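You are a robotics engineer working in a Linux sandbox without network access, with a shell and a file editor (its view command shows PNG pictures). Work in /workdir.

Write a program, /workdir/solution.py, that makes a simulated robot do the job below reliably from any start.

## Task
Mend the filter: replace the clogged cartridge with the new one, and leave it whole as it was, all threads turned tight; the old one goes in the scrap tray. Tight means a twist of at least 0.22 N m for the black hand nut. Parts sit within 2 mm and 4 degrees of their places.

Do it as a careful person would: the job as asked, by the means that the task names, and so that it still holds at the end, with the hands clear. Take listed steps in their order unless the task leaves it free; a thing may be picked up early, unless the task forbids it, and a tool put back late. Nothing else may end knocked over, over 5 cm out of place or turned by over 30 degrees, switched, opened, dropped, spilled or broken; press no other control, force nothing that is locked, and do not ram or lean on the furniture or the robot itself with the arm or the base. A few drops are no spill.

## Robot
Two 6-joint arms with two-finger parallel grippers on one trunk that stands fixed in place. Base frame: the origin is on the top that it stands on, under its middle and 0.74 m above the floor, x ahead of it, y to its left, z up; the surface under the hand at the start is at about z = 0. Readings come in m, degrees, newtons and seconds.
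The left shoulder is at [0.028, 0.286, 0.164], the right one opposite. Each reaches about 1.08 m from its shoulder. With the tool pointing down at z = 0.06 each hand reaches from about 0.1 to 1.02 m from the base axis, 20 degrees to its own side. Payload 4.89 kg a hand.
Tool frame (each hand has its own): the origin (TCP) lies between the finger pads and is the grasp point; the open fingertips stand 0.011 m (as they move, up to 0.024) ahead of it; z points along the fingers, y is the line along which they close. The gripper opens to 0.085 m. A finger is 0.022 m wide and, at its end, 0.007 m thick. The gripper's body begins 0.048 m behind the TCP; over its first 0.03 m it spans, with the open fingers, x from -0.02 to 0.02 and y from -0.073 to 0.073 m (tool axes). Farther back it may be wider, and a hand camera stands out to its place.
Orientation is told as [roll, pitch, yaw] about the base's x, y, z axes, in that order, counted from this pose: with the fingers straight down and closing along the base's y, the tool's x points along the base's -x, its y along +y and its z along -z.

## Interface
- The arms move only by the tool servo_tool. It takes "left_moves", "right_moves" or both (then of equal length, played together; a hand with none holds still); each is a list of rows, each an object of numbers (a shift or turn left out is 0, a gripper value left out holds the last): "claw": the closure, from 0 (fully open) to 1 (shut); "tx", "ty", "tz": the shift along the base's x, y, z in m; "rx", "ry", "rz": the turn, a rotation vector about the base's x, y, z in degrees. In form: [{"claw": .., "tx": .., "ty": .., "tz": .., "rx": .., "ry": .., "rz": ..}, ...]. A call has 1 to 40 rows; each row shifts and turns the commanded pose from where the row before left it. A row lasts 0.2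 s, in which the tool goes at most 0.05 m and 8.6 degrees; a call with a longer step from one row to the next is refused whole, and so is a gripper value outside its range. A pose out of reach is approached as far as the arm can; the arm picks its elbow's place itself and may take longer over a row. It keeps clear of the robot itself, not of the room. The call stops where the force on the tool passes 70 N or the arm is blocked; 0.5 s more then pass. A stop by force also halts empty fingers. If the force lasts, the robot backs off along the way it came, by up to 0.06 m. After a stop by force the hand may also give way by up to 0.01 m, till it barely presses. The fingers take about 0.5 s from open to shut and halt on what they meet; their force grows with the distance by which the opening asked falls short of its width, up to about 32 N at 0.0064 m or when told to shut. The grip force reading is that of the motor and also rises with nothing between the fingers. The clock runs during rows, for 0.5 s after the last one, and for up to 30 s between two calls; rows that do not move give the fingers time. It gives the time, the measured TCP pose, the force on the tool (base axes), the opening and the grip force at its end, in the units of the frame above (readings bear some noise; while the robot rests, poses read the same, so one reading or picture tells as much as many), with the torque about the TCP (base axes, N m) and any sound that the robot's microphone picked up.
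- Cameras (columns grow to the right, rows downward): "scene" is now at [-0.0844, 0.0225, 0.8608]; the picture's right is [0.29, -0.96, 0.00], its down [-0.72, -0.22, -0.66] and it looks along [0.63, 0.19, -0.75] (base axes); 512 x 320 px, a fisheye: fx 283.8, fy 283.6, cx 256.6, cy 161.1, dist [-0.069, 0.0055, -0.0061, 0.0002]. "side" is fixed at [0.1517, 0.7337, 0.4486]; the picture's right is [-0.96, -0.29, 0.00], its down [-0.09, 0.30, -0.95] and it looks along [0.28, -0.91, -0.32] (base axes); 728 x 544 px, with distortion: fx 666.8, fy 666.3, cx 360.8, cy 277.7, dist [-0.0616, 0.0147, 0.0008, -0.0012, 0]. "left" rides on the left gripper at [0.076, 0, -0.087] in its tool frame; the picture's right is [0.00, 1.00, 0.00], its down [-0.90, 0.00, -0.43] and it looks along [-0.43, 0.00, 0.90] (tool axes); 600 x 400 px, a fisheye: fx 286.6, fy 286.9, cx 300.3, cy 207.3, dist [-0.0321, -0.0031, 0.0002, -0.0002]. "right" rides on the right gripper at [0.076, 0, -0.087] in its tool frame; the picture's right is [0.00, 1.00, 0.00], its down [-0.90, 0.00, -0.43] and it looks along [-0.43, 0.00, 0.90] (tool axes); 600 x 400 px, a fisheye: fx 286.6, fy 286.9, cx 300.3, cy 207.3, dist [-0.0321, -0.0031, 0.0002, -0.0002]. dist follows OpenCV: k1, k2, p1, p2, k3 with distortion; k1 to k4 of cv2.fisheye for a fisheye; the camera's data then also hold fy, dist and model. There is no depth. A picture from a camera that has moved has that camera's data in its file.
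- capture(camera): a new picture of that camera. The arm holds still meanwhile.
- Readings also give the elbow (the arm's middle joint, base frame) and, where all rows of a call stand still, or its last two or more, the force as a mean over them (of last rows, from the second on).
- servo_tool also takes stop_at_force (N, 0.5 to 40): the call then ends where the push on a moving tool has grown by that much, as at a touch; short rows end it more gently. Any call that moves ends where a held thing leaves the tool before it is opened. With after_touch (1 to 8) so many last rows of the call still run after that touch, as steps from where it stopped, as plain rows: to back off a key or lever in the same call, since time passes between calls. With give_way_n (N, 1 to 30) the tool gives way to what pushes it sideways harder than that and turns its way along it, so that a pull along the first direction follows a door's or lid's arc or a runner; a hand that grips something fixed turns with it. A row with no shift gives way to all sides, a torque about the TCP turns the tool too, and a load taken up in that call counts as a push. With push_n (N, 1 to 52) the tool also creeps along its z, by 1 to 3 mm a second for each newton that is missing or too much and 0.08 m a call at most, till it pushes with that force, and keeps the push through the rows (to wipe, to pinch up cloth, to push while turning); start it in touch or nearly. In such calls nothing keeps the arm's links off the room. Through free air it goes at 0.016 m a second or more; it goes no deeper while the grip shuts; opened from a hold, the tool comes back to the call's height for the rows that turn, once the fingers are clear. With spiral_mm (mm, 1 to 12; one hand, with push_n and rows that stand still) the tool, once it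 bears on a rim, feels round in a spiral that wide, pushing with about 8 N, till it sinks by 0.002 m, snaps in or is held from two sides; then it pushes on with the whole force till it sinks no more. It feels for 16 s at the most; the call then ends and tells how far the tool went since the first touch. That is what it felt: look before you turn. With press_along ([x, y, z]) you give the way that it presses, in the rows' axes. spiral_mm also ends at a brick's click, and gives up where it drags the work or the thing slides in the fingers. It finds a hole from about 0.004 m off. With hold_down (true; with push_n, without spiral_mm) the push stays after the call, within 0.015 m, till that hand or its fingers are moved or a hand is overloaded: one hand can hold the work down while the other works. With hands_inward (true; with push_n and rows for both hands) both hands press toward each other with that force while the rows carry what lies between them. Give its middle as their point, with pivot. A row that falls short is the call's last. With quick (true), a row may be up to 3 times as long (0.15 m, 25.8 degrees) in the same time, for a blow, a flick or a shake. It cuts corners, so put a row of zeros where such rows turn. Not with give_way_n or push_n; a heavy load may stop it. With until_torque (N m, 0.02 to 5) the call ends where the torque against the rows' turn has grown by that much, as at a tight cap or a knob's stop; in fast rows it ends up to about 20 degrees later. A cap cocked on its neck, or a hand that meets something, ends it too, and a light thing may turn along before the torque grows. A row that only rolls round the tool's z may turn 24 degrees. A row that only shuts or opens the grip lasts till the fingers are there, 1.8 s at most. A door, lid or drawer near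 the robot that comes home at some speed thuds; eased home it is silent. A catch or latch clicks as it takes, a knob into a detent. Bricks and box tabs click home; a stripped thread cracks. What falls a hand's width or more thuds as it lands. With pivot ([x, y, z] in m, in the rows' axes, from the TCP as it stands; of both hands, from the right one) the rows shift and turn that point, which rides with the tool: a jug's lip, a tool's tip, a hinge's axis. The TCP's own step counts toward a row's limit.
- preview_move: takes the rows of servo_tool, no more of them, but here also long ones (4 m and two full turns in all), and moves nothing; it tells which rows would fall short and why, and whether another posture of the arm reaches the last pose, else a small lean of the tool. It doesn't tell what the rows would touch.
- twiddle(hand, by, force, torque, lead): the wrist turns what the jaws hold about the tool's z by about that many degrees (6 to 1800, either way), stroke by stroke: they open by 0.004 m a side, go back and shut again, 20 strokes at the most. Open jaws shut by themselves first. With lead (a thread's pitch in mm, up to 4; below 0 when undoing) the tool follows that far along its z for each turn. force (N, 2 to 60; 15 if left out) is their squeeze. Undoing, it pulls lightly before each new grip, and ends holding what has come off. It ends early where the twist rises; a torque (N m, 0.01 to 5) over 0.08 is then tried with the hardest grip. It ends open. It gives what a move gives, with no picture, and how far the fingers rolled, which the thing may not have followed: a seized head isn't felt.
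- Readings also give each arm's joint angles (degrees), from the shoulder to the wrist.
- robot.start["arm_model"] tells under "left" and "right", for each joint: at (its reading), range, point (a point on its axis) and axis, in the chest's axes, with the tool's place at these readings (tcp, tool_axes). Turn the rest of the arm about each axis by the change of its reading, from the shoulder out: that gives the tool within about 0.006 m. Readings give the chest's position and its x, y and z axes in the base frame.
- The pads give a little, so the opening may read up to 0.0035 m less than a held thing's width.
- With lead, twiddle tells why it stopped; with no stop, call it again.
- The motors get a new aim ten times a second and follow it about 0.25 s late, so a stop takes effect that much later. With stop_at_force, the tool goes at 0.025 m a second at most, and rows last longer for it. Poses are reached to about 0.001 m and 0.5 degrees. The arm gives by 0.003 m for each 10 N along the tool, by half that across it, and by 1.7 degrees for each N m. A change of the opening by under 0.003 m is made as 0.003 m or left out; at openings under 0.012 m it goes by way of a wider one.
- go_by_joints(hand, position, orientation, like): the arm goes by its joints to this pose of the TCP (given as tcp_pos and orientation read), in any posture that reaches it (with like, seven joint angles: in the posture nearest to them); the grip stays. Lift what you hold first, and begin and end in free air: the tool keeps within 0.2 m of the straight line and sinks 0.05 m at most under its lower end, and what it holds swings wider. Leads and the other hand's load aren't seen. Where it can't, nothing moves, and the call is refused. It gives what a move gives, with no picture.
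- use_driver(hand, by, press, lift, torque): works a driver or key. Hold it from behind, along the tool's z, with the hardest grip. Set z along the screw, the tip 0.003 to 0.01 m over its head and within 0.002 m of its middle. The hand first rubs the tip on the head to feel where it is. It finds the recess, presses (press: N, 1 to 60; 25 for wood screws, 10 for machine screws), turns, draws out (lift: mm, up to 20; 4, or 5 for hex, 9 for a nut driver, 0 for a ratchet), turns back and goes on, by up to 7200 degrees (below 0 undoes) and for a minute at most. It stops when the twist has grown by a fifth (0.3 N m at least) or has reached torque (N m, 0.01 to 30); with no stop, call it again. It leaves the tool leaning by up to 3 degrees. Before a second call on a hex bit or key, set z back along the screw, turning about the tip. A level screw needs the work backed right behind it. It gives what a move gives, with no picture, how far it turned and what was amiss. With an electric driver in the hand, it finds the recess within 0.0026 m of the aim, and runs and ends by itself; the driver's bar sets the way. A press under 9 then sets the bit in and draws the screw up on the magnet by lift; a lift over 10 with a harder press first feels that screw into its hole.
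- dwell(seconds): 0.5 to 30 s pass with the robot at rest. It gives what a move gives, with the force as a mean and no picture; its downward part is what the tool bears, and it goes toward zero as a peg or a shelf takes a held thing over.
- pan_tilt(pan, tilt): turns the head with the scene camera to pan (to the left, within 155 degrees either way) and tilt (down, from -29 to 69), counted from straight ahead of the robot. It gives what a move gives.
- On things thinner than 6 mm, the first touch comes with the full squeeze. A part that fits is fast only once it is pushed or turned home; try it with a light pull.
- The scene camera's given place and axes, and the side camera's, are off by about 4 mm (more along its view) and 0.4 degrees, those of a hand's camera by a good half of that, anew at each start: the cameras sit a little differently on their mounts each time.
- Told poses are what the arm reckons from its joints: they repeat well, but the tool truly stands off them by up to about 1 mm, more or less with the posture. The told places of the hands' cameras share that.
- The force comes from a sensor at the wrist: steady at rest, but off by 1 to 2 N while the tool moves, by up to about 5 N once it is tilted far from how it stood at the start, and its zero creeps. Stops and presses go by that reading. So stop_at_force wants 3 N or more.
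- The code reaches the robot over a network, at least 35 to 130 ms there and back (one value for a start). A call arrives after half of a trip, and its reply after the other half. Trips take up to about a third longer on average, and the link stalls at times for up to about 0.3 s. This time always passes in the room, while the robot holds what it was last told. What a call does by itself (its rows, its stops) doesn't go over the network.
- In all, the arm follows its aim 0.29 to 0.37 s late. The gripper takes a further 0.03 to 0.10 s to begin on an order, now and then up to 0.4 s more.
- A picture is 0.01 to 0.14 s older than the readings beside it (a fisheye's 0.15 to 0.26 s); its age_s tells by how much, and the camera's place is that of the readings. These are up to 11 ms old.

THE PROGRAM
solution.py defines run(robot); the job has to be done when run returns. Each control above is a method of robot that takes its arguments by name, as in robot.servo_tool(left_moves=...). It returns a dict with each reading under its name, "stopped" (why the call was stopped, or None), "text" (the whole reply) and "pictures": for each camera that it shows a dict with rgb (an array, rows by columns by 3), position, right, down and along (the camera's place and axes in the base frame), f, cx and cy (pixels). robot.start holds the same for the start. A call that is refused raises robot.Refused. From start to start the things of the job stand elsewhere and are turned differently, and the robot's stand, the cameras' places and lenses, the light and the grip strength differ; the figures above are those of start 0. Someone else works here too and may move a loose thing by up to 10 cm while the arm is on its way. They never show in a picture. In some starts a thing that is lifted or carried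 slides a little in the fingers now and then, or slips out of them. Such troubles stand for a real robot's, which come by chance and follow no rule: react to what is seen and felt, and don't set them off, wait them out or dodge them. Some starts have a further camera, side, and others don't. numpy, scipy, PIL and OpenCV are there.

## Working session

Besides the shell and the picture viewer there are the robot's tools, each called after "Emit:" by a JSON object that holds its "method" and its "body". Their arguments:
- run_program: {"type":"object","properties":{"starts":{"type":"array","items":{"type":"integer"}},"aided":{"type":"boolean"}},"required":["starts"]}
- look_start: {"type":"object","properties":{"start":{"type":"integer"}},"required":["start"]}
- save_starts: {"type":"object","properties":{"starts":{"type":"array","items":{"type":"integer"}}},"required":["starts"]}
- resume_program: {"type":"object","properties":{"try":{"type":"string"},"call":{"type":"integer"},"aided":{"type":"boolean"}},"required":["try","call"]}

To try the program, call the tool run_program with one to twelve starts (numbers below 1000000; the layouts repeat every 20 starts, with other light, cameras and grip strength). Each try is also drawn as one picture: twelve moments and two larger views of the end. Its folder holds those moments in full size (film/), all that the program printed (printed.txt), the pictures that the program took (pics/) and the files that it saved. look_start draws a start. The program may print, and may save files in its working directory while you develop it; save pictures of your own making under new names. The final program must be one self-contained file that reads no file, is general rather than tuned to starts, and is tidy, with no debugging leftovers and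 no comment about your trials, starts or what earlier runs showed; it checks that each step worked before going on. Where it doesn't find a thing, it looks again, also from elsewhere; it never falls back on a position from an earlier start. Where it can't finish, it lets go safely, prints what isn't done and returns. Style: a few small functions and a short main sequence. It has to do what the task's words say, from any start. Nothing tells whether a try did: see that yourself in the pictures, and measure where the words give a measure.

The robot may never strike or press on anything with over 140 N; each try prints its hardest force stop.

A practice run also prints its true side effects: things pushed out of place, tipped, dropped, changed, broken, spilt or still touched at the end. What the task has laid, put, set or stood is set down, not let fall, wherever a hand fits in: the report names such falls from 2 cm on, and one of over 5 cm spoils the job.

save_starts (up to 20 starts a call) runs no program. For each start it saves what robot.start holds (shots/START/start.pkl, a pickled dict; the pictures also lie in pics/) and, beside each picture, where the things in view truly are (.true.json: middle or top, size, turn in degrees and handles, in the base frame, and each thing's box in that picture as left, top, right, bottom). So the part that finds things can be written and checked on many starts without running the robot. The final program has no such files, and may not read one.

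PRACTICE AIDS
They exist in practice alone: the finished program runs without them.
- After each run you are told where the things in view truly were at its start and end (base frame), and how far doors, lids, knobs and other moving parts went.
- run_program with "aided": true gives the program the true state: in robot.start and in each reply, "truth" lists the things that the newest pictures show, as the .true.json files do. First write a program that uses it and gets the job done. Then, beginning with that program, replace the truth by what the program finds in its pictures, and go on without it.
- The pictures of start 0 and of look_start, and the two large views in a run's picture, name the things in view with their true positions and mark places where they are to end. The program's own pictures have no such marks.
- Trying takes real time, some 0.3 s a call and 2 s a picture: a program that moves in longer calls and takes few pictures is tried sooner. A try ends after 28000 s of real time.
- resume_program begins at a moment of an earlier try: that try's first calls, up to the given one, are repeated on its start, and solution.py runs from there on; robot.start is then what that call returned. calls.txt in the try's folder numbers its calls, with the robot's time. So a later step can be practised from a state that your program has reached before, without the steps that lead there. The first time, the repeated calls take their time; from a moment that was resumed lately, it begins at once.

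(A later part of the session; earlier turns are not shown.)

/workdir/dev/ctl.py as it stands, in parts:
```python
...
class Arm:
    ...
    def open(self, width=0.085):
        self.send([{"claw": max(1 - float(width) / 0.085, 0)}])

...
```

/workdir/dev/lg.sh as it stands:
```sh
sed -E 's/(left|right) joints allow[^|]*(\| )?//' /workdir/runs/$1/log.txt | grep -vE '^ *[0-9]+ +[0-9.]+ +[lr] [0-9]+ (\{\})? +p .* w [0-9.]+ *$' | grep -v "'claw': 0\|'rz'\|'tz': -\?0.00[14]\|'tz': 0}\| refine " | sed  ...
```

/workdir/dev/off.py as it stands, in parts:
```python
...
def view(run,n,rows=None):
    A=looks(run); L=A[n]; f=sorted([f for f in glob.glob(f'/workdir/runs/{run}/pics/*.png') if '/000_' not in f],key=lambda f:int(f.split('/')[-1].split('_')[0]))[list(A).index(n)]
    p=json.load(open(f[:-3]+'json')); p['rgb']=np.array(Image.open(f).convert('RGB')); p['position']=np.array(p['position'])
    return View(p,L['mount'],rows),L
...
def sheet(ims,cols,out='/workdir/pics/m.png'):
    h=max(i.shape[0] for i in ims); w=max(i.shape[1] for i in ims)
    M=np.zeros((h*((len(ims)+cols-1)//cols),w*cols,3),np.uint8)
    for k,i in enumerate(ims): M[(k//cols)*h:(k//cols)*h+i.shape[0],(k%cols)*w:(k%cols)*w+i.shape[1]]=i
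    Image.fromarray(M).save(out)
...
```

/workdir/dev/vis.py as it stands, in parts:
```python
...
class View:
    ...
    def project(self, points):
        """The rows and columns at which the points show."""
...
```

```bash
cd /workdir; awk '$1>=227 && $1<=258' runs/025_start205/log.txt | cut -c1-150 | head -40; echo =====; awk '$1>=329 && $1<=420' runs/025_start206/log.txt | sed -E 's/(left|right) joints allow[^|]*(\| )?//; s/ +/ /g' | cut -c1-150 | head -60
```

```text
 227  417.3     refine new cartridge 0.87 [141.4 196.7  21.0] ax (77, 0) ERR [ 0.4 -0.3  0.0] tilt 90
 227  417.3     refine new cartridge 0.88 [141.2 196.8  21.1] ax (77, 0) ERR [ 0.2 -0.2  0.1] tilt 90
 227  417.3     refine new cartridge 0.04 [126.8 184.5  19.9] ax (78, 0) ERR [-14.2 -12.5  -1.1] tilt 90
 227  417.3     match new cartridge 0.86 [141.2 196.8  21.1] ax (77, 0) ERR [ 0.2 -0.2  0.1] tilt 90
 228  417.3    preview: (row 6: the arm would meet the other arm; short by 0.021 m and 15.0 de
 229  417.3    preview: (row 11: the arm would meet the other arm; short by 0.002 m and 5.0 de
 230  417.3    preview: (row 5: the arm would meet the other arm; short by 0.011 m and 7.0 deg
 231  417.3    preview: (row 12: the arm would meet the other arm; short by 0.004 m and 10.0 d
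 232  417.3    preview: (row 11: the arm would meet the other arm; short by 0.007 m and 17.0 d
 233  417.3    preview: (row 7: the arm would meet the other arm; short by 0.06 m and 0.0 degr
 233  417.3    > change_arms
 234  423.9    > drag new cartridge
 234  423.9     > change_arms
 236  425.8     preview: (row 9: the arm would meet the other arm; short by 0.037 m and 0.0 deg
 237  425.8     preview: (row 9: the arm would meet the other arm; short by 0.054 m and 2.0 deg
 238  425.8     preview: (row 9: the arm would meet the other arm; short by 0.037 m and 1.0 deg
 239  425.8     preview: (row 9: the arm would meet the other arm; short by 0.054 m and 5.0 deg
 240  425.8     preview: (row 9: the arm would meet the other arm; short by 0.027 m and 4.0 deg
 241  425.8     preview: (row 9: the arm would meet the other arm; short by 0.05 m and 3.0 degr
 242  425.8     preview: (row 9: the arm would meet the other arm; short by 0.009 m and 2.0 deg
 243  425.8     preview: (row 9: the arm would meet the other arm; short by 0.02 m and 2.0 degr
 244  425.8     preview: (row 9: the arm would meet the other arm; short by 0.009 m and 2.0 deg
 245  425.8     preview: (row 11: the arm would meet the other arm; short by 0.029 m and 7.0 de
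 246  425.8     preview: (row 12: the arm would meet the other arm; short by 0.051 m and 15.0 d
 247  425.8     preview: (row 14: the arm would meet the other arm; short by 0.055 m and 19.0 d
 248  425.8     preview: (row 9: the arm would meet the other arm; short by 0.043 m and 1.0 deg
 249  425.8     preview: (row 9: the arm would meet the other arm; short by 0.069 m and 3.0 deg
 250  425.8     preview: (row 9: the arm would meet the other arm; short by 0.072 m and 6.0 deg
 251  425.8     preview: (row 9: the arm would meet the other arm; short by 0.06 m and 8.0 degr
 252  425.8     preview: (row 9: the arm would meet the other arm; short by 0.032 m and 6.0 deg
 253  425.8     preview: (row 9: the arm would meet the other arm; short by 0.033 m and 7.0 deg
 254  425.8     preview: (row 11: the arm would meet the other arm; short by 0.034 m and 8.0 de
 255  425.8     preview: (row 12: the arm would meet the other arm; short by 0.058 m and 17.0 d
 256  425.8     preview: (row 13: the arm would meet the other arm; short by 0.014 m and 5.0 de
 257  425.8     preview: (row 9: the arm would meet the other arm; short by 0.066 m and 2.0 deg
 258  425.8     preview: (row 9: the arm would meet the other arm; short by 0.047 m and 5.0 deg
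 258  425.8     !! Trouble('the new cartridge is out of reach') [ 549.7 -359.3  419.9   -0.3    0.1   -8.9] 
 258  425.8  > recover
=====
 329 580.2 r 1 {'claw': 1} p [142.4 -19.4 33.8] [0.0, 0.3, 154.7] F [-0.1, 0.3, -0.8] T [-0.01, -0.02, 0.02] w 0.0571 
 330 582.8 > set_down bell
 334 582.8 preview: (row 5: the arm would meet the other arm; short by 0.0 m and 5.0 degre
 335 582.8 preview: (row 6: the arm would meet the other arm; short by 0.0 m and 15.0 degr
 336 582.8 preview: (row 5: the arm would meet the other arm; short by 0.0 m and 5.0 degre
 351 582.8 preview: (row 5: the arm would meet the other arm; short by 0.0 m and 13.0 degr
 356 594.8 r 27 {'stop_at_force': 6} p [160.3 131.4 65.5] [0.0, 1.0, 89.9] F [-0.2, 0.0, -0.9] T [0.02, -0.04, 0.0] w 0.0571 
 358 595.6 refine bell 0.60 [160.0 101.0 61.0] ax (-90, 0) ERR [-0.0 0.0 -0.0] tilt 89
 358 595.6 refine bell 0.55 [159.8 102.2 60.2] ax (-90, 0) ERR [-0.2 1.2 -0.8] tilt 89
 358 595.6 refine bell 0.34 [159.8 117.5 44.4] ax (-90, 0) ERR [ -0.2 16.5 -16.6] tilt 89
 358 595.6 refine bell 0.18 [160.2 89.0 73.4] ax (-90, 0) ERR [ 0.2 -12.0 12.4] tilt 89
 358 595.6 refine bell 0.38 [159.7 95.4 44.4] ax (-90, 0) ERR [ -0.3 -5.6 -16.6] tilt 89
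 358 595.6 refine bell 0.56 [160.0 101.1 60.8] ax (-90, 0) ERR [-0.0 0.1 -0.2] tilt 89
 358 595.6 refine bell 0.57 [160.0 102.2 60.1] ax (-90, 1) ERR [ 0.0 1.2 -0.9] tilt 89
 358 595.6 refine bell 0.32 [160.3 119.3 71.7] ax (-90, 31) ERR [ 0.3 18.3 10.7] tilt 89
 358 595.6 refine bell 0.29 [160.4 101.2 85.5] ax (-91, 17) ERR [ 0.4 0.2 24.5] tilt 89
 358 595.6 refine bell 0.23 [160.2 98.3 39.8] ax (-90, 33) ERR [ 0.2 -2.7 -21.2] tilt 89
 358 595.6 hold bell [0.6, 0.55, 0.34, 0.18, 0.38, 0.56, 0.57, 0.32, 0.29, 0.23] [-30.3 -0.0 -5.2] [-57.3 0.0] -> [-30.2 0.3 -5.2] [-57.3 0.0] | [160.
 360 600.3 r 14 {'stop_at_force': 4} p [159.8 130.0 33.8] [0.0, 0.4, 89.9] F [-0.3, 0.0, -0.2] T [-0.05, -0.07, 0.0] w 0.0571 stopped in row 12 (right
 361 601.3 r 1 {'claw': 0.0929} p [159.8 130.0 33.7] [0.0, 0.4, 90.4] F [-0.3, -0.2, -0.7] T [0.04, -0.02, 0.0] w 0.0775 
 363 604.2 r 1 {'claw': 0.0} p [159.8 129.7 79.0] [0.0, 0.4, 90.4] F [-0.3, 0.2, -0.9] T [-0.03, -0.05, -0.01] w 0.0853 
 363 604.2 > locate bell
 366 609.7 refine bell 0.68 [151.8 101.9 27.8] ax (-93, -4) ERR [ 7.8 1.9 -1.2] tilt 90
 366 609.7 refine bell 0.80 [145.4 102.0 31.0] ax (-93, -4) ERR [1.4 2.0 2.0] tilt 90
 366 609.7 refine bell 0.42 [171.5 100.3 28.3] ax (-95, -3) ERR [27.5 0.3 -0.7] tilt 90
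 366 609.7 match bell 0.86 [145.4 102.0 31.0] ax (-93, -4) ERR [1.4 2.0 2.0] tilt 90
 369 612.4 refine bell 0.82 [147.2 101.4 33.2] ax (-93, -4) ERR [3.2 1.4 4.2] tilt 90
 369 612.4 refine bell 0.82 [147.2 101.4 33.2] ax (-93, -4) ERR [3.2 1.4 4.2] tilt 90
 369 612.4 refine bell 0.40 [135.0 99.2 32.4] ax (-89, -5) ERR [-9.0 -0.8 3.4] tilt 90
 369 612.4 match bell 0.87 [147.2 101.4 33.2] ax (-93, -4) ERR [3.2 1.4 4.2] tilt 90
 372 615.1 refine bell 0.82 [147.9 101.4 34.8] ax (-93, -4) ERR [3.9 1.4 5.8] tilt 90
 372 615.1 refine bell 0.82 [147.9 101.4 34.8] ax (-93, -4) ERR [3.9 1.4 5.8] tilt 90
 372 615.1 refine bell 0.25 [136.5 96.5 34.9] ax (-91, -4) ERR [-7.5 -3.5 5.9] tilt 90
 372 615.1 match bell 0.86 [147.9 101.4 34.8] ax (-93, -4) ERR [3.9 1.4 5.8] tilt 90
 373 615.1 > take_up bell
 374 616.5 r 1 {'claw': 0.1294} p [239.5 101.0 239.7] [0.3, -0.4, -175.1] F [-0.3, -0.1, -0.2] T [0.05, -0.05, -0.01] w 0.0745 
 377 633.2 r 27 {'stop_at_force': 6} p [145.3 47.3 62.6] [-0.1, 54.9, -93.1] F [2.3, -0.4, 1.2] T [-0.04, 0.26, 0.13] w 0.0745 
 379 634.0 refine bell 0.32 [145.5 101.2 33.1] ax (-92, -7) ERR [1.5 1.2 4.1] tilt 90
 379 634.0 refine bell 0.47 [145.2 94.9 32.7] ax (-91, -3) ERR [ 1.2 -5.1 3.7] tilt 90
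 379 634.0 refine bell 0.22 [136.2 111.4 38.2] ax (-93, -5) ERR [-7.8 11.4 9.2] tilt 90
 379 634.0 match bell 0.54 [145.2 94.9 32.7] ax (-91, -3) ERR [ 1.2 -5.1 3.7] tilt 90
 381 638.2 r 8 {'stop_at_force': 6} p [143.8 77.5 35.8] [-0.1, 54.9, -93.1] F [2.2, -0.2, 0.6] T [0.02, 0.22, 0.13] w 0.0745 
 383 639.1 refine bell 0.52 [144.5 96.9 30.4] ax (-91, -3) ERR [ 0.5 -3.1 1.4] tilt 90
 383 639.1 refine bell 0.52 [144.5 96.9 30.4] ax (-91, -3) ERR [ 0.5 -3.1 1.4] tilt 90
 383 639.1 refine bell 0.19 [133.5 84.3 33.7] ax (-89, -3) ERR [-10.5 -15.7 4.7] tilt 90
 383 639.1 match bell 0.60 [144.5 96.9 30.4] ax (-91, -3) ERR [ 0.5 -3.1 1.4] tilt 90
 384 641.0 r 1 {'claw': 1} p [143.9 77.1 35.6] [0.0, 55.2, -93.0] F [2.2, -0.8, 0.7] T [0.06, 0.25, 0.13] w 0.0575 
 385 643.4 r 9 p [141.1 21.9 104.1] [0.0, 55.2, -93.0] F [2.4, 0.1, -0.6] T [-0.01, 0.29, 0.14] w 0.0575 right hand out of reach, approached as far as
 385 643.4 > set_down bell
 386 643.4 preview: (row 1: the arm would meet the robot's body; short by 0.074 m and 0.0 
 387 643.4 preview: (row 1: the arm would meet the robot's body; short by 0.074 m and 0.0 
 388 643.4 preview: (row 1: the arm would meet the robot's body; short by 0.074 m and 0.0 
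 389 643.4 preview: (row 1: the arm would meet the robot's body; short by 0.074 m and 0.0 
 390 643.4 preview: (row 1: the arm would meet the robot's body; short by 0.074 m and 0.0 
 391 643.4 preview: (row 1: the arm would meet the robot's body; short by 0.074 m and 0.0 
 392 643.4 preview: (row 1: the arm would meet the robot's body; short by 0.074 m and 0.0 
 393 643.4 preview: (row 1: the arm would meet the robot's body; short by 0.074 m and 0.0 
 394 643.4 preview: (row 1: the arm would meet the robot's body; short by 0.074 m and 0.0 
 395 643.4 preview: (row 1: the arm would meet the robot's body; short by 0.074 m and 0.0 
 396 643.4 preview: (row 1: the arm would meet the robot's body; short by 0.074 m and 0.0 
```

```bash
cd /workdir && awk '$1>=337 && $1<=350' runs/025_start208/log.txt | sed -E 's/(left|right) joints allow[^|]*(\| )?//; s/ +/ /g' | cut -c1-150 | head -30; echo ====; sh dev/lg.sh 025_start203 | grep -E '!!|> (remove|refit|scrap|drag|change|set_down|tighten)|TOUCH|preview|left the tool' | cut -c1-150 | head -90
```

```text
 337 626.3 refine bell 0.78 [ 89.0 -58.5 40.3] ax (-95, -4) ERR [11.0 -0.5 11.3] tilt 90
 337 626.3 refine bell 0.78 [ 89.0 -58.5 40.3] ax (-95, -4) ERR [11.0 -0.5 11.3] tilt 90
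 337 626.3 refine bell 0.29 [ 76.1 -74.1 38.9] ax (-95, -4) ERR [ -1.9 -16.1 9.9] tilt 90
 337 626.3 match bell 0.84 [ 89.0 -58.5 40.3] ax (-95, -4) ERR [11.0 -0.5 11.3] tilt 90
 337 626.3 > change_arms
 338 632.9 > drag bell
 338 632.9 > change_arms
 339 634.8 !! Trouble('the bell is out of reach') [ 549.3 -360.5 419.4 0.0 0.2 -9.0] 
 339 634.8 > recover
 340 635.7 r 1 {'claw': 0} p [ 549.3 -360.6 419.4] [0.0, 0.2, -9.0] F [0.4, 0.3, 0.3] T [-0.05, 0.06, 0.01] w 0.0853 
 342 638.3 r 1 {'claw': 0.0} p [ 549.3 -360.5 464.0] [0.0, 0.2, -9.0] F [0.7, 0.5, -0.2] T [-0.07, 0.09, -0.01] w 0.0853 
 342 638.3 > refit bell
 342 638.3 > stand_up bell
 342 638.3 > locate bell
 345 645.5 refine bell 0.77 [ 89.7 -58.2 41.0] ax (-95, -4) ERR [11.7 -0.2 12.0] tilt 90
 345 645.5 refine bell 0.76 [ 89.3 -58.2 40.7] ax (-95, -4) ERR [11.3 -0.2 11.7] tilt 90
 345 645.5 refine bell 0.30 [ 75.7 -73.9 39.1] ax (-95, -4) ERR [ -2.3 -15.9 10.1] tilt 90
 345 645.5 match bell 0.81 [ 89.7 -58.2 41.0] ax (-95, -4) ERR [11.7 -0.2 12.0] tilt 90
 345 645.5 > change_arms
 346 652.0 > drag bell
 346 652.0 > change_arms
 347 653.8 !! Trouble('the bell is out of reach') [ 549.3 -360.2 418.7 -0.1 0.1 -8.6] 
 347 653.8 > recover
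 348 654.8 r 1 {'claw': 0} p [ 549.3 -360.2 418.7] [-0.1, 0.1, -8.6] F [0.1, 0.8, 0.8] T [-0.09, 0.02, 0.02] w 0.0853 
 350 657.6 r 1 {'claw': 0.0} p [ 549.5 -360.3 464.0] [-0.1, 0.1, -8.6] F [0.0, 0.3, 0.7] T [-0.06, -0.02, -0.01] w 0.0853 
 350 657.6 > refit bell
 350 657.6 > stand_up bell
 350 657.6 > locate bell
====
 2 6.0 > change_arms
 30 47.4 > change_arms
 64 107.1 > remove nut
 70 118.3 l 12 saf4 p [263.4 35.8 178.6] [-0.2, 0.1, 3.5] F [0.2, 0.0, 0.7] w 0.0256 TOUCH
 116 215.6 > set_down nut
 117 215.6 preview: (row 8: the arm would meet the other arm; short by 0.062 m and 0.0 deg
 124 232.1 l 15 saf4 p [ 160.8 -139.2 26.2] [-0.1, -0.2, 0.0] F [0.4, -0.1, 1.4] w 0.0367 TOUCH
 131 244.5 > remove bell
 138 259.7 l 12 saf4 p [263.5 36.1 157.7] [0.1, 0.1, 3.3] F [0.1, 0.4, 1.2] w 0.026 TOUCH
 144 271.3 > set_down bell
 151 284.2 l 14 saf4 p [140.0 120.3 86.9] [0.0, 0.3, -0.4] F [0.3, 0.2, 0.4] w 0.058 TOUCH
 158 295.4 > scrap clogged cartridge
 158 295.4 > change_arms
 170 318.8 r 13 saf4 p [264.7 37.2 149.9] [0.1, 0.2, 3.3] F [-0.5, -0.5, 1.1] w 0.0252 TOUCH
 176 330.3 > set_down clogged cartridge
 183 343.6 r 14 saf4 p [ 324.2 -189.6 86.1] [-0.2, 0.1, -0.2] F [-0.2, -0.5, 0.7] w 0.042 TOUCH
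 193 356.8 > refit new cartridge
 216 401.1 r 17 saf4 p [262.8 37.3 113.8] [0.1, -0.2, 3.9] F [0.0, -1.0, 1.5] w 0.0415 TOUCH
 222 410.9 r 12 saf4 p [264.6 37.0 150.0] [0.0, -0.2, 3.9] F [0.1, -0.5, 1.8] w 0.0252 TOUCH
 224 413.7 > refit bell
 228 420.7 preview: (row 9: the arm would meet the other arm; short by 0.0 m and 7.0 degre
 240 443.5 > set_down bell
 247 454.5 r 14 saf4 p [145.5 124.4 85.5] [0.1, 34.9, 30.0] F [-0.1, -1.8, -0.5] w 0.0569 TOUCH
 254 466.5 preview: (row 9: the arm would meet the other arm; short by 0.0 m and 11.0 degr
 266 489.5 > set_down bell
 283 517.0 preview: (row 10: the arm would meet the other arm; short by 0.0 m and 20.0 deg
 295 539.0 r 10 p [155.5 128.9 146.1] [0.0, 35.0, 30.4] F [0.9, -2.2, -0.7] w 0.0 the held thing left the tool; the commanded pose is now the measured
 295 539.0 !! Trouble('the bell slipped out of the fingers') [155.5 128.9 146.1 0.0 35.0 30.4] 
 299 544.8 > refit bell
 309 576.9 preview: (row 10: the arm would meet the other arm; short by 0.0 m and 17.0 deg
 321 599.7 > set_down bell
 328 610.6 r 14 saf4 p [146.4 125.2 84.1] [-0.4, 35.3, 29.5] F [0.3, -1.4, 1.0] w 0.0569 TOUCH
 335 622.6 preview: (row 9: the arm would meet the other arm; short by 0.0 m and 9.0 degre
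 347 645.4 > set_down bell
 354 656.7 r 15 saf4 p [145.8 124.2 85.0] [0.1, 35.1, 30.0] F [0.8, -1.7, 0.9] w 0.0569 TOUCH
 361 668.5 preview: (row 9: the arm would meet the other arm; short by 0.0 m and 7.0 degre
 373 691.3 > set_down bell
 380 702.5 r 15 saf4 p [145.2 124.1 84.1] [0.2, 34.9, 30.0] F [0.2, -1.6, 0.0] w 0.0569 TOUCH
 387 714.5 preview: (row 9: the arm would meet the other arm; short by 0.0 m and 8.0 degre
 399 737.2 r 10 p [185.5 145.9 179.8] [0.0, 35.4, 29.7] F [0.1, -2.0, -1.4] w 0.0151 the held thing left the tool; the commanded pose is now the measu
 399 737.2 !! Trouble('the bell slipped out of the fingers') [185.5 145.9 179.8 0.0 35.4 29.7] 
 403 743.0 > refit bell
 427 801.6 > set_down bell
 445 818.7 r 15 saf4 p [138.9 -40.4 34.6] [-0.2, 0.4, 60.0] F [-0.3, -0.6, 0.3] w 0.0571 TOUCH
 469 856.9 > set_down bell
 487 868.6 r 14 saf4 p [139.4 -38.6 33.5] [0.0, 0.0, 59.6] F [-0.1, -1.0, 1.0] w 0.0576 TOUCH
 500 894.3 r 27 saf6 p [167.8 1.8 86.5] [0.1, 44.6, 60.0] F [0.8, -2.4, -1.1] w 0.0744 TOUCH
 500 894.3 !! Trouble('the right hand fell short of its aim') [167.8 1.8 86.5 0.1 44.6 60.0] 
 503 898.2 > refit bell
 524 953.4 > set_down bell
 538 953.4 preview: (row 7: the arm would meet the other arm; short by 0.0 m and 6.0 degre
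   ... 6 previews
 576 970.5 r 14 saf4 p [159.5 -58.8 33.2] [-0.1, 0.1, 90.2] F [-0.2, -0.8, 1.9] w 0.0571 TOUCH
 600 1005.9 > set_down bell
 612 1005.9 preview: (row 6: the arm would meet the other arm; short by 0.0 m and 6.0 degre
   ... 6 previews
 652 1022.2 r 15 saf4 p [159.6 -61.5 35.8] [0.1, -0.3, 90.2] F [0.2, -1.5, 1.8] w 0.058 TOUCH
 665 1036.9 preview: (row 10: the arm would meet the other arm; short by 0.054 m and 0.0 de
 677 1059.9 > set_down bell
 684 1078.3 r 14 saf4 p [148.8 125.0 73.7] [0.1, -46.3, -150.1] F [0.6, -3.0, 0.2] w 0.0569 TOUCH
 691 1087.4 preview: (row 9: the arm would meet the other arm; short by 0.0 m and 6.0 degre
 703 1110.1 > set_down bell
 710 1121.3 r 15 saf4 p [145.4 124.0 84.3] [0.2, 35.0, 30.1] F [0.5, -1.8, 0.3] w 0.0569 TOUCH
 717 1133.2 preview: (row 9: the arm would meet the other arm; short by 0.0 m and 7.0 degre
 729 1155.8 > set_down bell
 736 1166.9 r 15 saf4 p [146.4 124.1 84.4] [-0.3, 35.3, 29.6] F [0.6, -2.2, -0.2] w 0.0569 TOUCH
 743 1179.0 preview: (row 9: the arm would meet the other arm; short by 0.0 m and 7.0 degre
 755 1201.6 > set_down bell
 762 1212.9 r 14 saf4 p [146.8 124.7 84.8] [0.0, 35.1, 30.4] F [0.9, -2.0, -0.5] w 0.0569 TOUCH
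 769 1224.7 preview: (row 9: the arm would meet the other arm; short by 0.0 m and 8.0 degre
 781 1248.0 > set_down bell
 788 1259.2 r 14 saf4 p [146.0 123.6 84.5] [0.0, 34.7, 30.0] F [0.6, -1.7, -0.5] w 0.0569 TOUCH
 795 1271.2 preview: (row 9: the arm would meet the other arm; short by 0.0 m and 7.0 degre
 807 1294.1 > set_down bell
 814 1305.3 r 14 saf4 p [146.0 124.0 84.8] [-0.5, 34.6, 29.7] F [0.6, -3.0, -0.3] w 0.0569 TOUCH
 817 1309.2 !! Trouble('the bell does not stand') [167.9 136.8 121.5 -0.5 34.6 29.7] 
 820 1312.8 > refit bell
 836 1346.2 > set_down bell
 843 1357.2 r 14 saf4 p [142.9 113.6 84.3] [-0.3, 35.0, -60.0] F [0.4, -0.4, 1.4] w 0.0569 TOUCH
 863 1397.9 > set_down bell
 870 1409.0 r 15 saf4 p [143.3 114.5 84.6] [-0.2, 35.0, -60.0] F [-0.2, -0.2, 2.5] w 0.0569 TOUCH
 890 1449.7 > set_down bell
 897 1461.0 r 15 saf4 p [143.5 113.8 85.2] [0.1, 34.9, -60.2] F [-0.8, -0.4, 1.9] w 0.0569 TOUCH
 917 1501.8 > set_down bell
 944 1554.4 > set_down bell
 951 1565.4 r 14 saf4 p [142.8 112.7 84.2] [0.1, 35.0, -60.0] F [0.1, -0.9, 1.8] w 0.0569 TOUCH
 971 1606.4 > set_down bell
 978 1617.5 r 15 saf4 p [144.0 113.5 85.0] [0.0, 35.0, -59.6] F [0.0, -1.0, 1.6] w 0.0569 TOUCH
 998 1658.3 > set_down bell
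1005 1669.6 r 15 saf4 p [142.9 114.0 84.8] [0.1, 34.9, -59.9] F [0.2, 0.1, 1.9] w 0.0569 TOUCH
```

```bash
cd /workdir && grep -n "FIXTURES =" -A2 dev/ctl_019.py; ls dev; cat dev/off.py; for r in 019_start25 019_start105; do sh dev/lg.sh $r | awk '/> refit new/{f=1} f' | head -24 | cut -c1-170; echo; done
```

```text
16:FIXTURES = [(0.03, 0, 0, 0.06)] + [post for side in (1, -1) for post in (
17-    (0.06, 0.42 * side, 0.25, 0.09), (0.06, 0.42 * side, 0, 0.2), (0.35, 0.97 * side, 0.15, 0.5))]
18-# The filter head as posts (to the side of its rod, top, radius): plate, collar, ports and rod.
base.py
bell.pkl
ctl.py
ctl_010.py
ctl_015.py
ctl_016.py
ctl_017.py
ctl_018.py
ctl_019.py
ctl_021.py
drop.py
e1.py
e2.py
e3.py
e4.py
e5.py
e6.py
ed.py
hooks.py
lg.sh
m1.py
m2.py
m3.py
m4.py
m5.py
m6.py
m7.py
mont.py
off.py
t1.py
t2.py
v1.py
v2.py
v3.py
v4.py
v4t.py
v5.py
v6.py
v7.py
v8.py
v9.py
vis.py
vis_010.py
vis_015.py
vis_016.py
vis_017.py
vis_018.py
vis_019.py
x1.py
x_tight.py
import sys,glob,json,pickle,time; sys.path.insert(0,'/workdir/dev')
exec(open('/workdir/dev/vis.py').read()+open('/workdir/dev/ctl.py').read())
from PIL import Image
np.set_printoptions(suppress=True,precision=1,linewidth=220,floatmode='fixed')
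NAMES={'nut':'black hand nut','bell':'clear filter bell','label':'water filter head','filter head':'water filter head'}
def looks(run): return pickle.load(open(f'/workdir/runs/{run}/looks.pkl','rb'))
def view(run,n,rows=None):
    A=looks(run); L=A[n]; f=sorted([f for f in glob.glob(f'/workdir/runs/{run}/pics/*.png') if '/000_' not in f],key=lambda f:int(f.split('/')[-1].split('_')[0]))[list(A).index(n)]
    p=json.load(open(f[:-3]+'json')); p['rgb']=np.array(Image.open(f).convert('RGB')); p['position']=np.array(p['position'])
    return View(p,L['mount'],rows),L
def draw(v,items,box=None,sc=2):
    im=cv2.resize(v.picture['rgb'],None,fx=sc,fy=sc,interpolation=cv2.INTER_CUBIC)
    for part,pose in items:
        for colour,pts,step,seen in outline(part,*pose,v,48):
            for r,c in v.project(pts[seen]).T:
                if abs(r)<1e3 and abs(c)<1e3: cv2.circle(im,(int(round((c+.5)*sc-.5)),int(round((r+.5)*sc-.5))),1,(255,255,0) if colour=='faint' else (255,0,0),-1)
    if box: im=im[box[1]*sc:box[3]*sc,box[0]*sc:box[2]*sc]
    return im
def sheet(ims,cols,out='/workdir/pics/m.png'):
    h=max(i.shape[0] for i in ims); w=max(i.shape[1] for i in ims)
    M=np.zeros((h*((len(ims)+cols-1)//cols),w*cols,3),np.uint8)
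    for k,i in enumerate(ims): M[(k//cols)*h:(k//cols)*h+i.shape[0],(k%cols)*w:(k%cols)*w+i.shape[1]]=i
    Image.fromarray(M).save(out)
def tpose(L,part):
    t=L['truth'][NAMES.get(part.name,part.name)]; a=np.radians(t['yaw'])
    if part in (HEAD,LABEL): return np.r_[t['centre'][:2],.01],np.array([np.sin(a),-np.cos(a),0])
    return np.array(t['centre']),(UP if t['tilt']<45 else np.array([np.sin(a),-np.cos(a),0]))
 193 359.9 > refit new cartridge
 193 359.9 > stand_up new cartridge
 193 359.9 > locate new cartridge
 196 364.2 match new cartridge 0.90 [140.6 196.7 20.3] ax (77, 0) ERR [-0.4 -0.3 -0.7] tilt 90
 199 367.1 match new cartridge 0.89 [140.6 196.7 20.5] ax (77, 1) ERR [-0.4 -0.3 -0.5] tilt 90
 200 367.1 preview: (row 6: the arm would meet the other arm; short by 0.021 m and 15.0 de
   ... 6 previews
 205 367.1 > change_arms
 207 373.7 > take_up new cartridge
 210 387.7 l 28 saf6 p [128.2 142.5 58.5] [0.2, 55.4, -102.7] F [-3.4, -0.9, -0.3] w 0.0581 
 212 388.6 match new cartridge 0.96 [141.8 196.2 19.4] ax (78, 0) ERR [ 0.8 -0.8 -1.6] tilt 90
 214 393.2 l 10 saf6 p [138.0 178.3 32.2] [-0.1, 54.9, -103.4] F [-3.2, -1.3, -0.6] w 0.0581 
 216 394.0 match new cartridge 0.84 [142.0 195.6 20.0] ax (79, 0) ERR [ 1.0 -1.4 -1.0] tilt 90
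 217 395.9 l 1 {'claw': 1} p [138.0 178.3 32.3] [-0.1, 54.9, -103.4] F [-3.1, -1.3, -0.5] w 0.0416 
 218 398.6 > set_down new cartridge
 221 410.1 l 21 saf6 p [170.5 105.6 94.5] [-0.3, -34.9, -150.0] F [1.8, 0.2, 1.0] w 0.0416 
 223 410.9 hold new cartridge [0.72, 0.73, 0.26, 0.43, 0.05, 0.73, 0.72, 0.47, 0.33, 0.14] [ -0.1 0.0 -21.5] [32.7 0.0] -> [ -0.7 0.9 -22.6] [32.7 -0.0] | [160.2 98.8 75.
 225 415.8 l 15 saf4 p [169.9 107.1 66.5] [0.2, -34.7, -149.8] F [2.2, 0.2, 1.4] w 0.0416 TOUCH
 228 419.7 > locate new cartridge
 231 424.7 match new cartridge 0.81 [158.3 99.8 43.7] ERR [-1.7 -1.2 -3.3] tilt 0
 234 427.5 match new cartridge 0.79 [156.9 100.0 42.1] ERR [-3.1 -1.0 -4.9] tilt 0
 237 430.2 match new cartridge 0.80 [156.4 99.6 41.2] ERR [-3.6 -1.4 -5.8] tilt 0
 238 430.2 > take_up new cartridge
 241 437.8 l 16 saf6 p [156.8 99.1 121.5] [-0.2, 0.0, 179.8] F [-0.4, -0.1, 0.3] w 0.0584 

 208 379.4 > refit new cartridge
 208 379.4 > stand_up new cartridge
 208 379.4 > locate new cartridge
 211 383.8 match new cartridge 0.91 [139.8 197.1 19.5] ax (77, 0) ERR [-1.2 0.1 -1.5] tilt 90
 212 383.8 preview: (row 6: the arm would meet the other arm; short by 0.021 m and 15.0 de
   ... 6 previews
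 217 383.8 > change_arms
 219 390.3 > take_up new cartridge
 222 404.4 l 28 saf6 p [128.1 142.9 57.5] [0.1, 55.0, -102.3] F [-2.2, -0.4, 0.9] w 0.058 
 224 405.3 match new cartridge 0.98 [140.6 198.0 19.7] ax (78, 1) ERR [-0.4 1.0 -1.3] tilt 90
 226 409.9 l 10 saf6 p [137.4 180.8 33.3] [0.1, 55.0, -102.8] F [-1.9, -1.0, 1.0] w 0.058 
 228 410.8 match new cartridge 0.84 [140.7 198.4 18.8] ax (78, 1) ERR [-0.3 1.4 -2.2] tilt 90
 229 412.4 l 1 {'claw': 1} p [137.5 180.8 33.4] [0.1, 55.0, -102.4] F [-1.5, -1.0, 1.0] w 0.0417 
 230 415.0 > set_down new cartridge
 233 426.5 l 21 saf6 p [173.4 107.6 95.1] [0.2, -36.1, -150.1] F [-0.8, -0.6, -0.1] w 0.0417 
 235 427.4 hold new cartridge [0.78, 0.78, 0.45, 0.34, 0.04, 0.84, 0.83, 0.51, 0.43, 0.18] [ 1.6 -0.0 -23.0] [33.7 0.0] -> [ 1.8 -0.7 -21.6] [32.7 0.3] | [160.7 101.1 78.
 237 432.1 l 14 saf4 p [172.1 106.7 63.6] [0.3, -35.1, -150.0] F [-1.2, -0.9, 1.3] w 0.0417 TOUCH
 240 436.0 > locate new cartridge
 243 441.0 match new cartridge 0.78 [158.6 101.2 42.3] ERR [-2.4 1.2 -4.7] tilt 0
 246 443.8 match new cartridge 0.82 [157.7 101.2 41.1] ERR [-3.3 1.2 -5.9] tilt 0
 247 443.8 > take_up new cartridge
 250 451.3 l 16 saf6 p [158.1 101.4 121.2] [0.1, 0.2, -180.0] F [-1.1, -0.2, 0.0] w 0.0585 
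 252 452.2 match new cartridge 0.91 [159.4 100.9 44.7] ERR [-1.6 0.9 -2.3] tilt 0
 254 456.6 l 9 saf6 p [159.0 101.2 79.8] [0.1, 0.2, -180.0] F [-1.0, 0.0, 1.0] w 0.0585 
```

View /workdir/runs/025_start208/film.png

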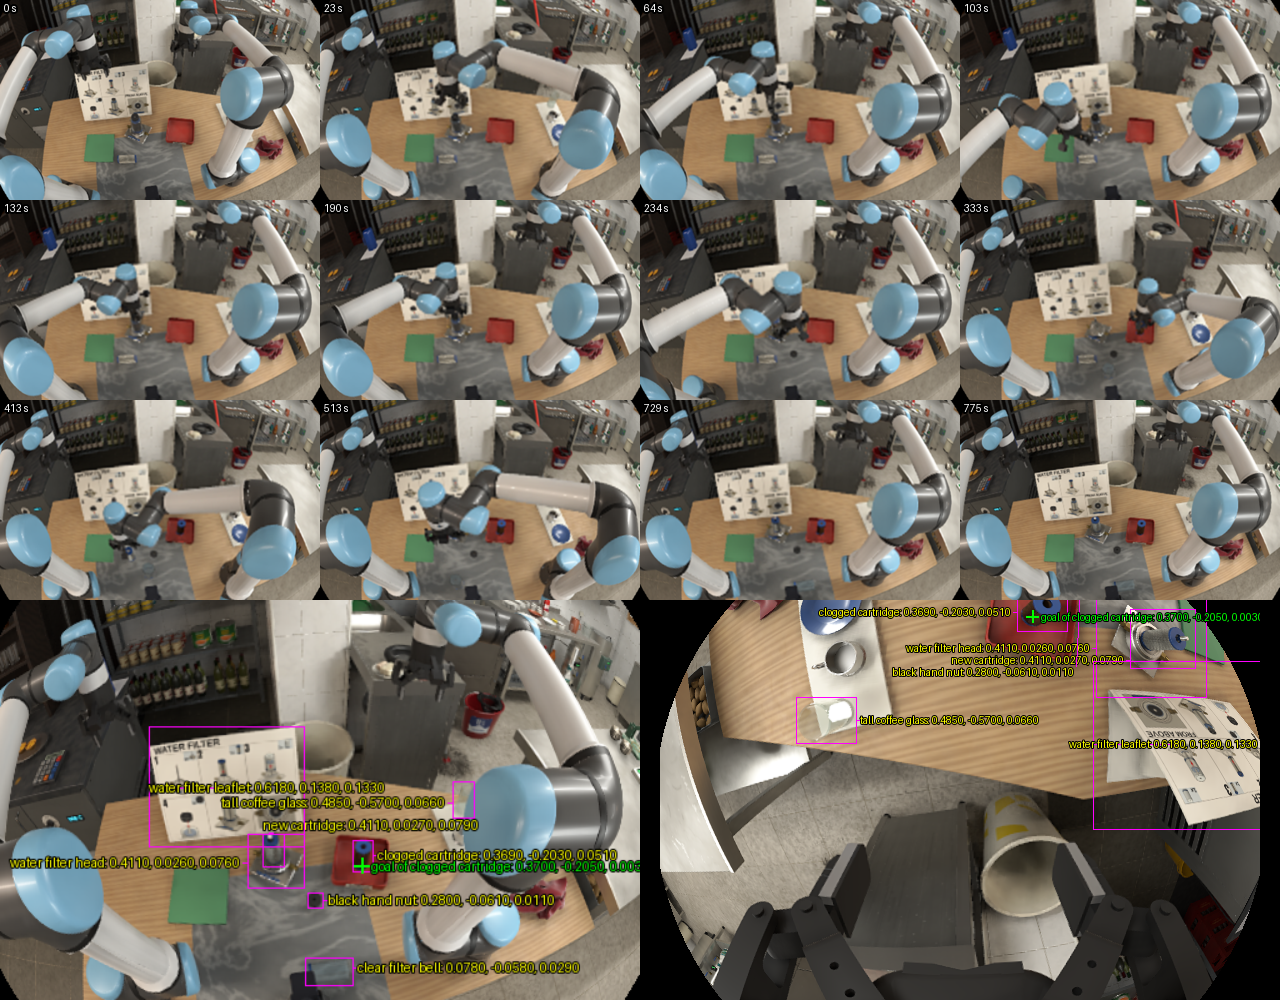

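```bash
cd /workdir && cat > /tmp/a.py <<'EOF'
exec(open('/workdir/dev/off.py').read())
ims=[]
def post(v, im, x,y,top,r):
    for z in (0,0.1,0.2,0.3):
        a=np.radians(np.arange(0,360,10)); P=np.c_[x+r*np.cos(a),y+r*np.sin(a),0*a+z]
        for rr,c in v.project(P).T:
            if abs(rr)<1e3 and abs(c)<1e3: cv2.circle(im,(int(c),int(rr)),1,(255,255*(z>0),0),-1)
for run,n in (('025_start208',337),('025_start208',269),('025_start206',228),('025_start206',238),('025_start206',324),('025_start208',281)):
    v,L=view(run,n); im=v.picture['rgb'].copy(); post(v,im,0.005,0,0.9,0.06); ims.append(im); print(run,n,L['stance']*[1e3,1e3,1e3,1,1,1])
sheet(ims,3)
EOF
python3 /tmp/a.py
```

```text
025_start208 337 [239.5 -58.2 239.3   0.1  -0.2 177.8]
025_start208 269 [239.1  61.8 241.9  -0.1  -0.2 181.2]
025_start206 228 [239.8  40.0 240.3  -0.1  -0.1 179.8]
025_start206 238 [155.1  71.4 118.0  -0.3  34.9  60.2]
025_start206 324 [145.8 -18.3  82.8   0.2   0.0 155.2]
025_start208 281 [123.3  91.6 113.7   0.5  35.1  60.0]
```

View /workdir/pics/m.png

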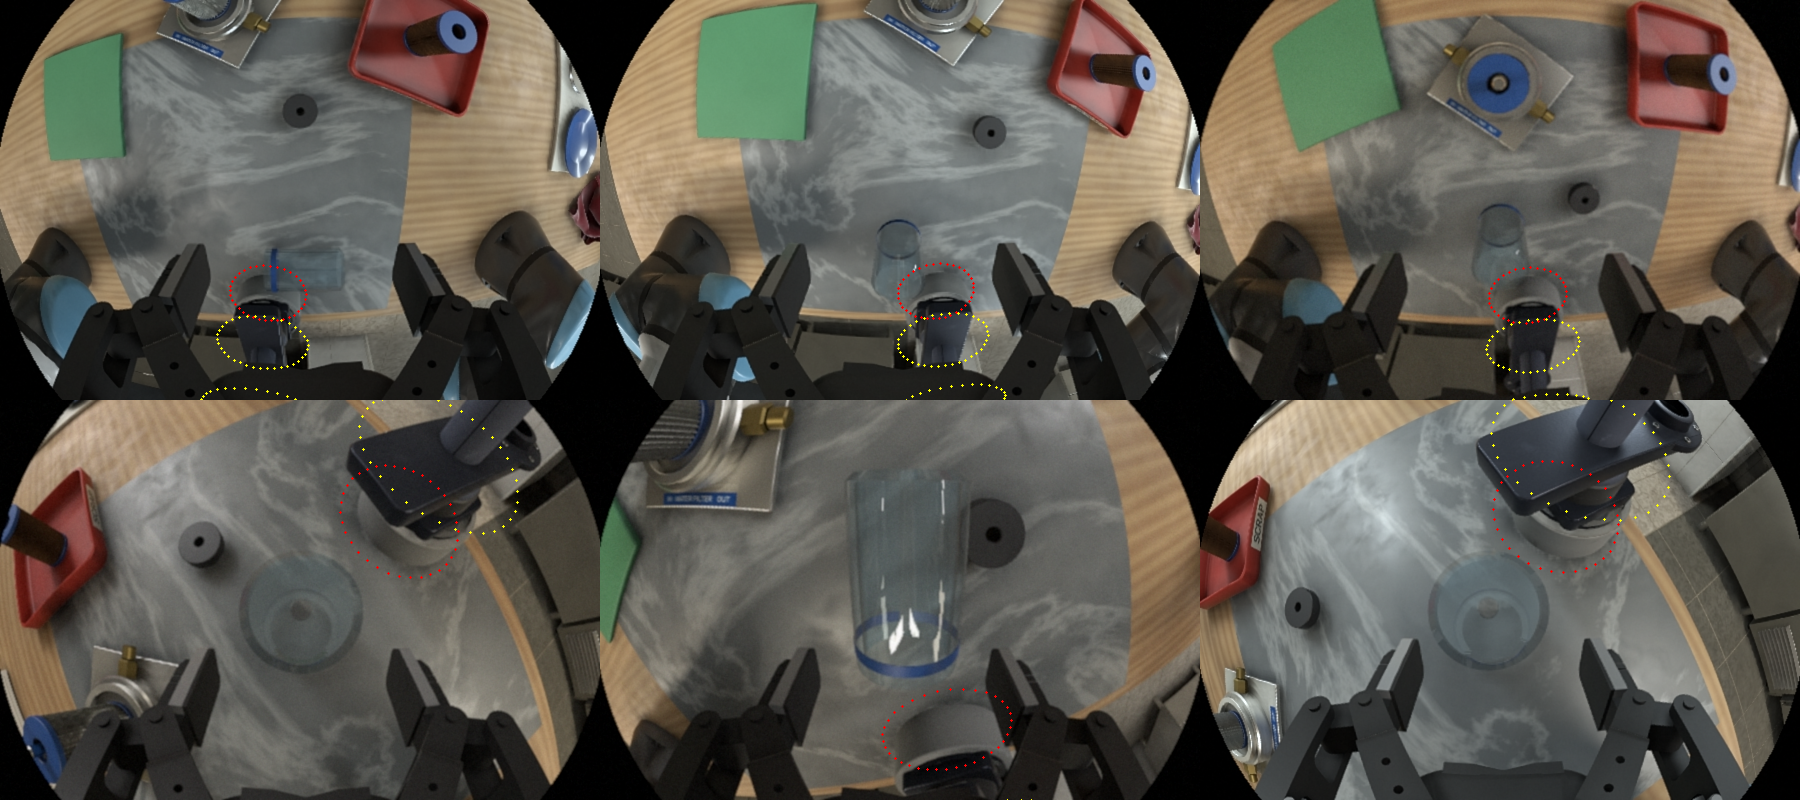

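```bash
cd /workdir && nproc; sh dev/lg.sh 025_start203 | awk '$1>=485 && $1<=524' | cut -c1-170 | grep -v "match bell 0.[2345]" | head -30; awk '$1>=499 && $1<=501' runs/025_start203/log.txt | cut -c1-330; echo; for s in 2 200 201 203 204 210; do echo $s; awk '/> tighten/{f=1} f' runs/025_start$s/log.txt | grep -E "'rz'|push_n" | sed -E "s/.* F \[([^]]*)\] T \[[^,]*,[^,]*, ([^]]*)\] w ([0-9.]*)(.{0,12}).*/\2(\3)\4/" | tr '\n' ' '; echo; done
```

```text
2
 485 864.1 hold bell [0.72, 0.73, 0.29, 0.22, 0.31, 0.74, 0.64, 0.37, 0.31, 0.3] [-0.7 -0.0 -4.5] [57.3 -0.0] -> [-0.2 -0.8 -5.2] [57.3 0.0] | [141.2 -40.0 58.3] ax (60, 
 487 868.6 r 14 saf4 p [139.4 -38.6 33.5] [0.0, 0.0, 59.6] F [-0.1, -1.0, 1.0] w 0.0576 TOUCH
 490 872.7 > locate bell
 493 878.7 match bell 0.85 [143.0 -41.4 30.0] ax (60, 0) ERR [ 2.0 -0.4 1.0] tilt 90
 496 881.5 match bell 0.84 [143.5 -41.3 31.0] ax (60, -1) ERR [ 2.5 -0.3 2.0] tilt 90
 497 881.5 > take_up bell
 500 894.3 r 27 saf6 p [167.8 1.8 86.5] [0.1, 44.6, 60.0] F [0.8, -2.4, -1.1] w 0.0744 TOUCH
 500 894.3 !! Trouble('the right hand fell short of its aim') [167.8 1.8 86.5 0.1 44.6 60.0] 
 500 894.3 > recover
 503 898.2 > refit bell
 503 898.2 > stand_up bell
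 503 898.2 > locate bell
 503 898.2 > survey
 509 908.4 match bell 0.89 [142.8 -40.8 29.4] ax (59, 2) ERR [1.8 0.2 0.4] tilt 90
 509 908.4 search bell 6 15.4s
 512 931.0 match bell 0.84 [142.2 -41.2 28.9] ax (60, 0) ERR [ 1.2 -0.2 -0.1] tilt 90
 513 931.0 > take_up bell
 516 942.3 r 24 saf6 p [141.6 -41.2 80.2] [0.1, 0.0, 59.6] F [0.0, -0.4, 0.0] w 0.0744 
 518 943.2 match bell 0.76 [142.5 -40.8 28.0] ax (60, 0) ERR [ 1.5 0.2 -1.0] tilt 90
 520 947.9 r 10 saf6 p [143.8 -41.7 32.8] [0.1, 0.0, 59.6] F [0.0, -0.9, -0.3] w 0.0744 
 522 948.8 match bell 0.76 [142.5 -40.8 28.8] ax (60, 0) ERR [ 1.5 0.2 -0.2] tilt 90
 523 950.7 r 1 {'claw': 1} p [143.7 -41.6 33.0] [0.1, 0.0, 59.6] F [-0.6, -1.1, 1.2] w 0.0571 
 524 953.4 > set_down bell
 500  894.3     r 27  {'stop_at_force': 6} p [167.8   1.8  86.5] [0.1, 44.6, 60.0] F [0.8, -2.4, -1.1] T [0.08, 0.15, -0.23] w 0.0744 stopped in row 25 (right hand): the force on the tool changed by as much as was asked
 500  894.3     !! Trouble('the right hand fell short of its aim') [167.8   1.8  86.5   0.1  44.6  60.0] 
 500  894.3  > recover
 501  895.4   r 1 {'claw': 0}  p [167.8   1.8  86.6] [0.2, 44.7, 60.1] F [0.8, -2.4, -0.9] T [0.08, 0.14, -0.23] w 0.0852 

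2
0.03(0.0237)  0.16(0.0237)  0.2(0.0237)  0.24(0.0237)  0.27(0.0237)  0.33(0.0237)  0.3(0.0237)  0.38(0.0231)  
200
0.02(0.0243)  0.18(0.0243)  0.18(0.0243)  0.25(0.0243)  0.31(0.0243)  0.35(0.0239)  
201
-0.03(0.0249)  0.08(0.0243)  0.17(0.0243)  0.17(0.0239)  0.26(0.0239)  0.3(0.0239)  0.28(0.0239)  0.31(0.0232)  
203
-0.03(0.0244)  0.15(0.0244)  0.18(0.0244)  0.23(0.0244)  0.25(0.024)  0.25(0.024)  0.31(0.0232)  0.0(0.0228) stopped in  -0.01(0.0244)  0.3(0.0236)  0.39(0.0228)  
204
-0.01(0.0252)  0.16(0.0248)  0.17(0.0248)  0.22(0.0248)  0.23(0.0248)  0.31(0.0248)  0.32(0.0248)  
210
-0.05(0.0244)  0.07(0.0244)  0.09(0.0244)  0.1(0.0244)  0.07(0.024)  -0.02(0.0256) stopped in  -0.03(0.0244)  0.21(0.024)  0.23(0.024)  0.23(0.0236)  0.32(0.0236)  0.29(0.0236)  
```

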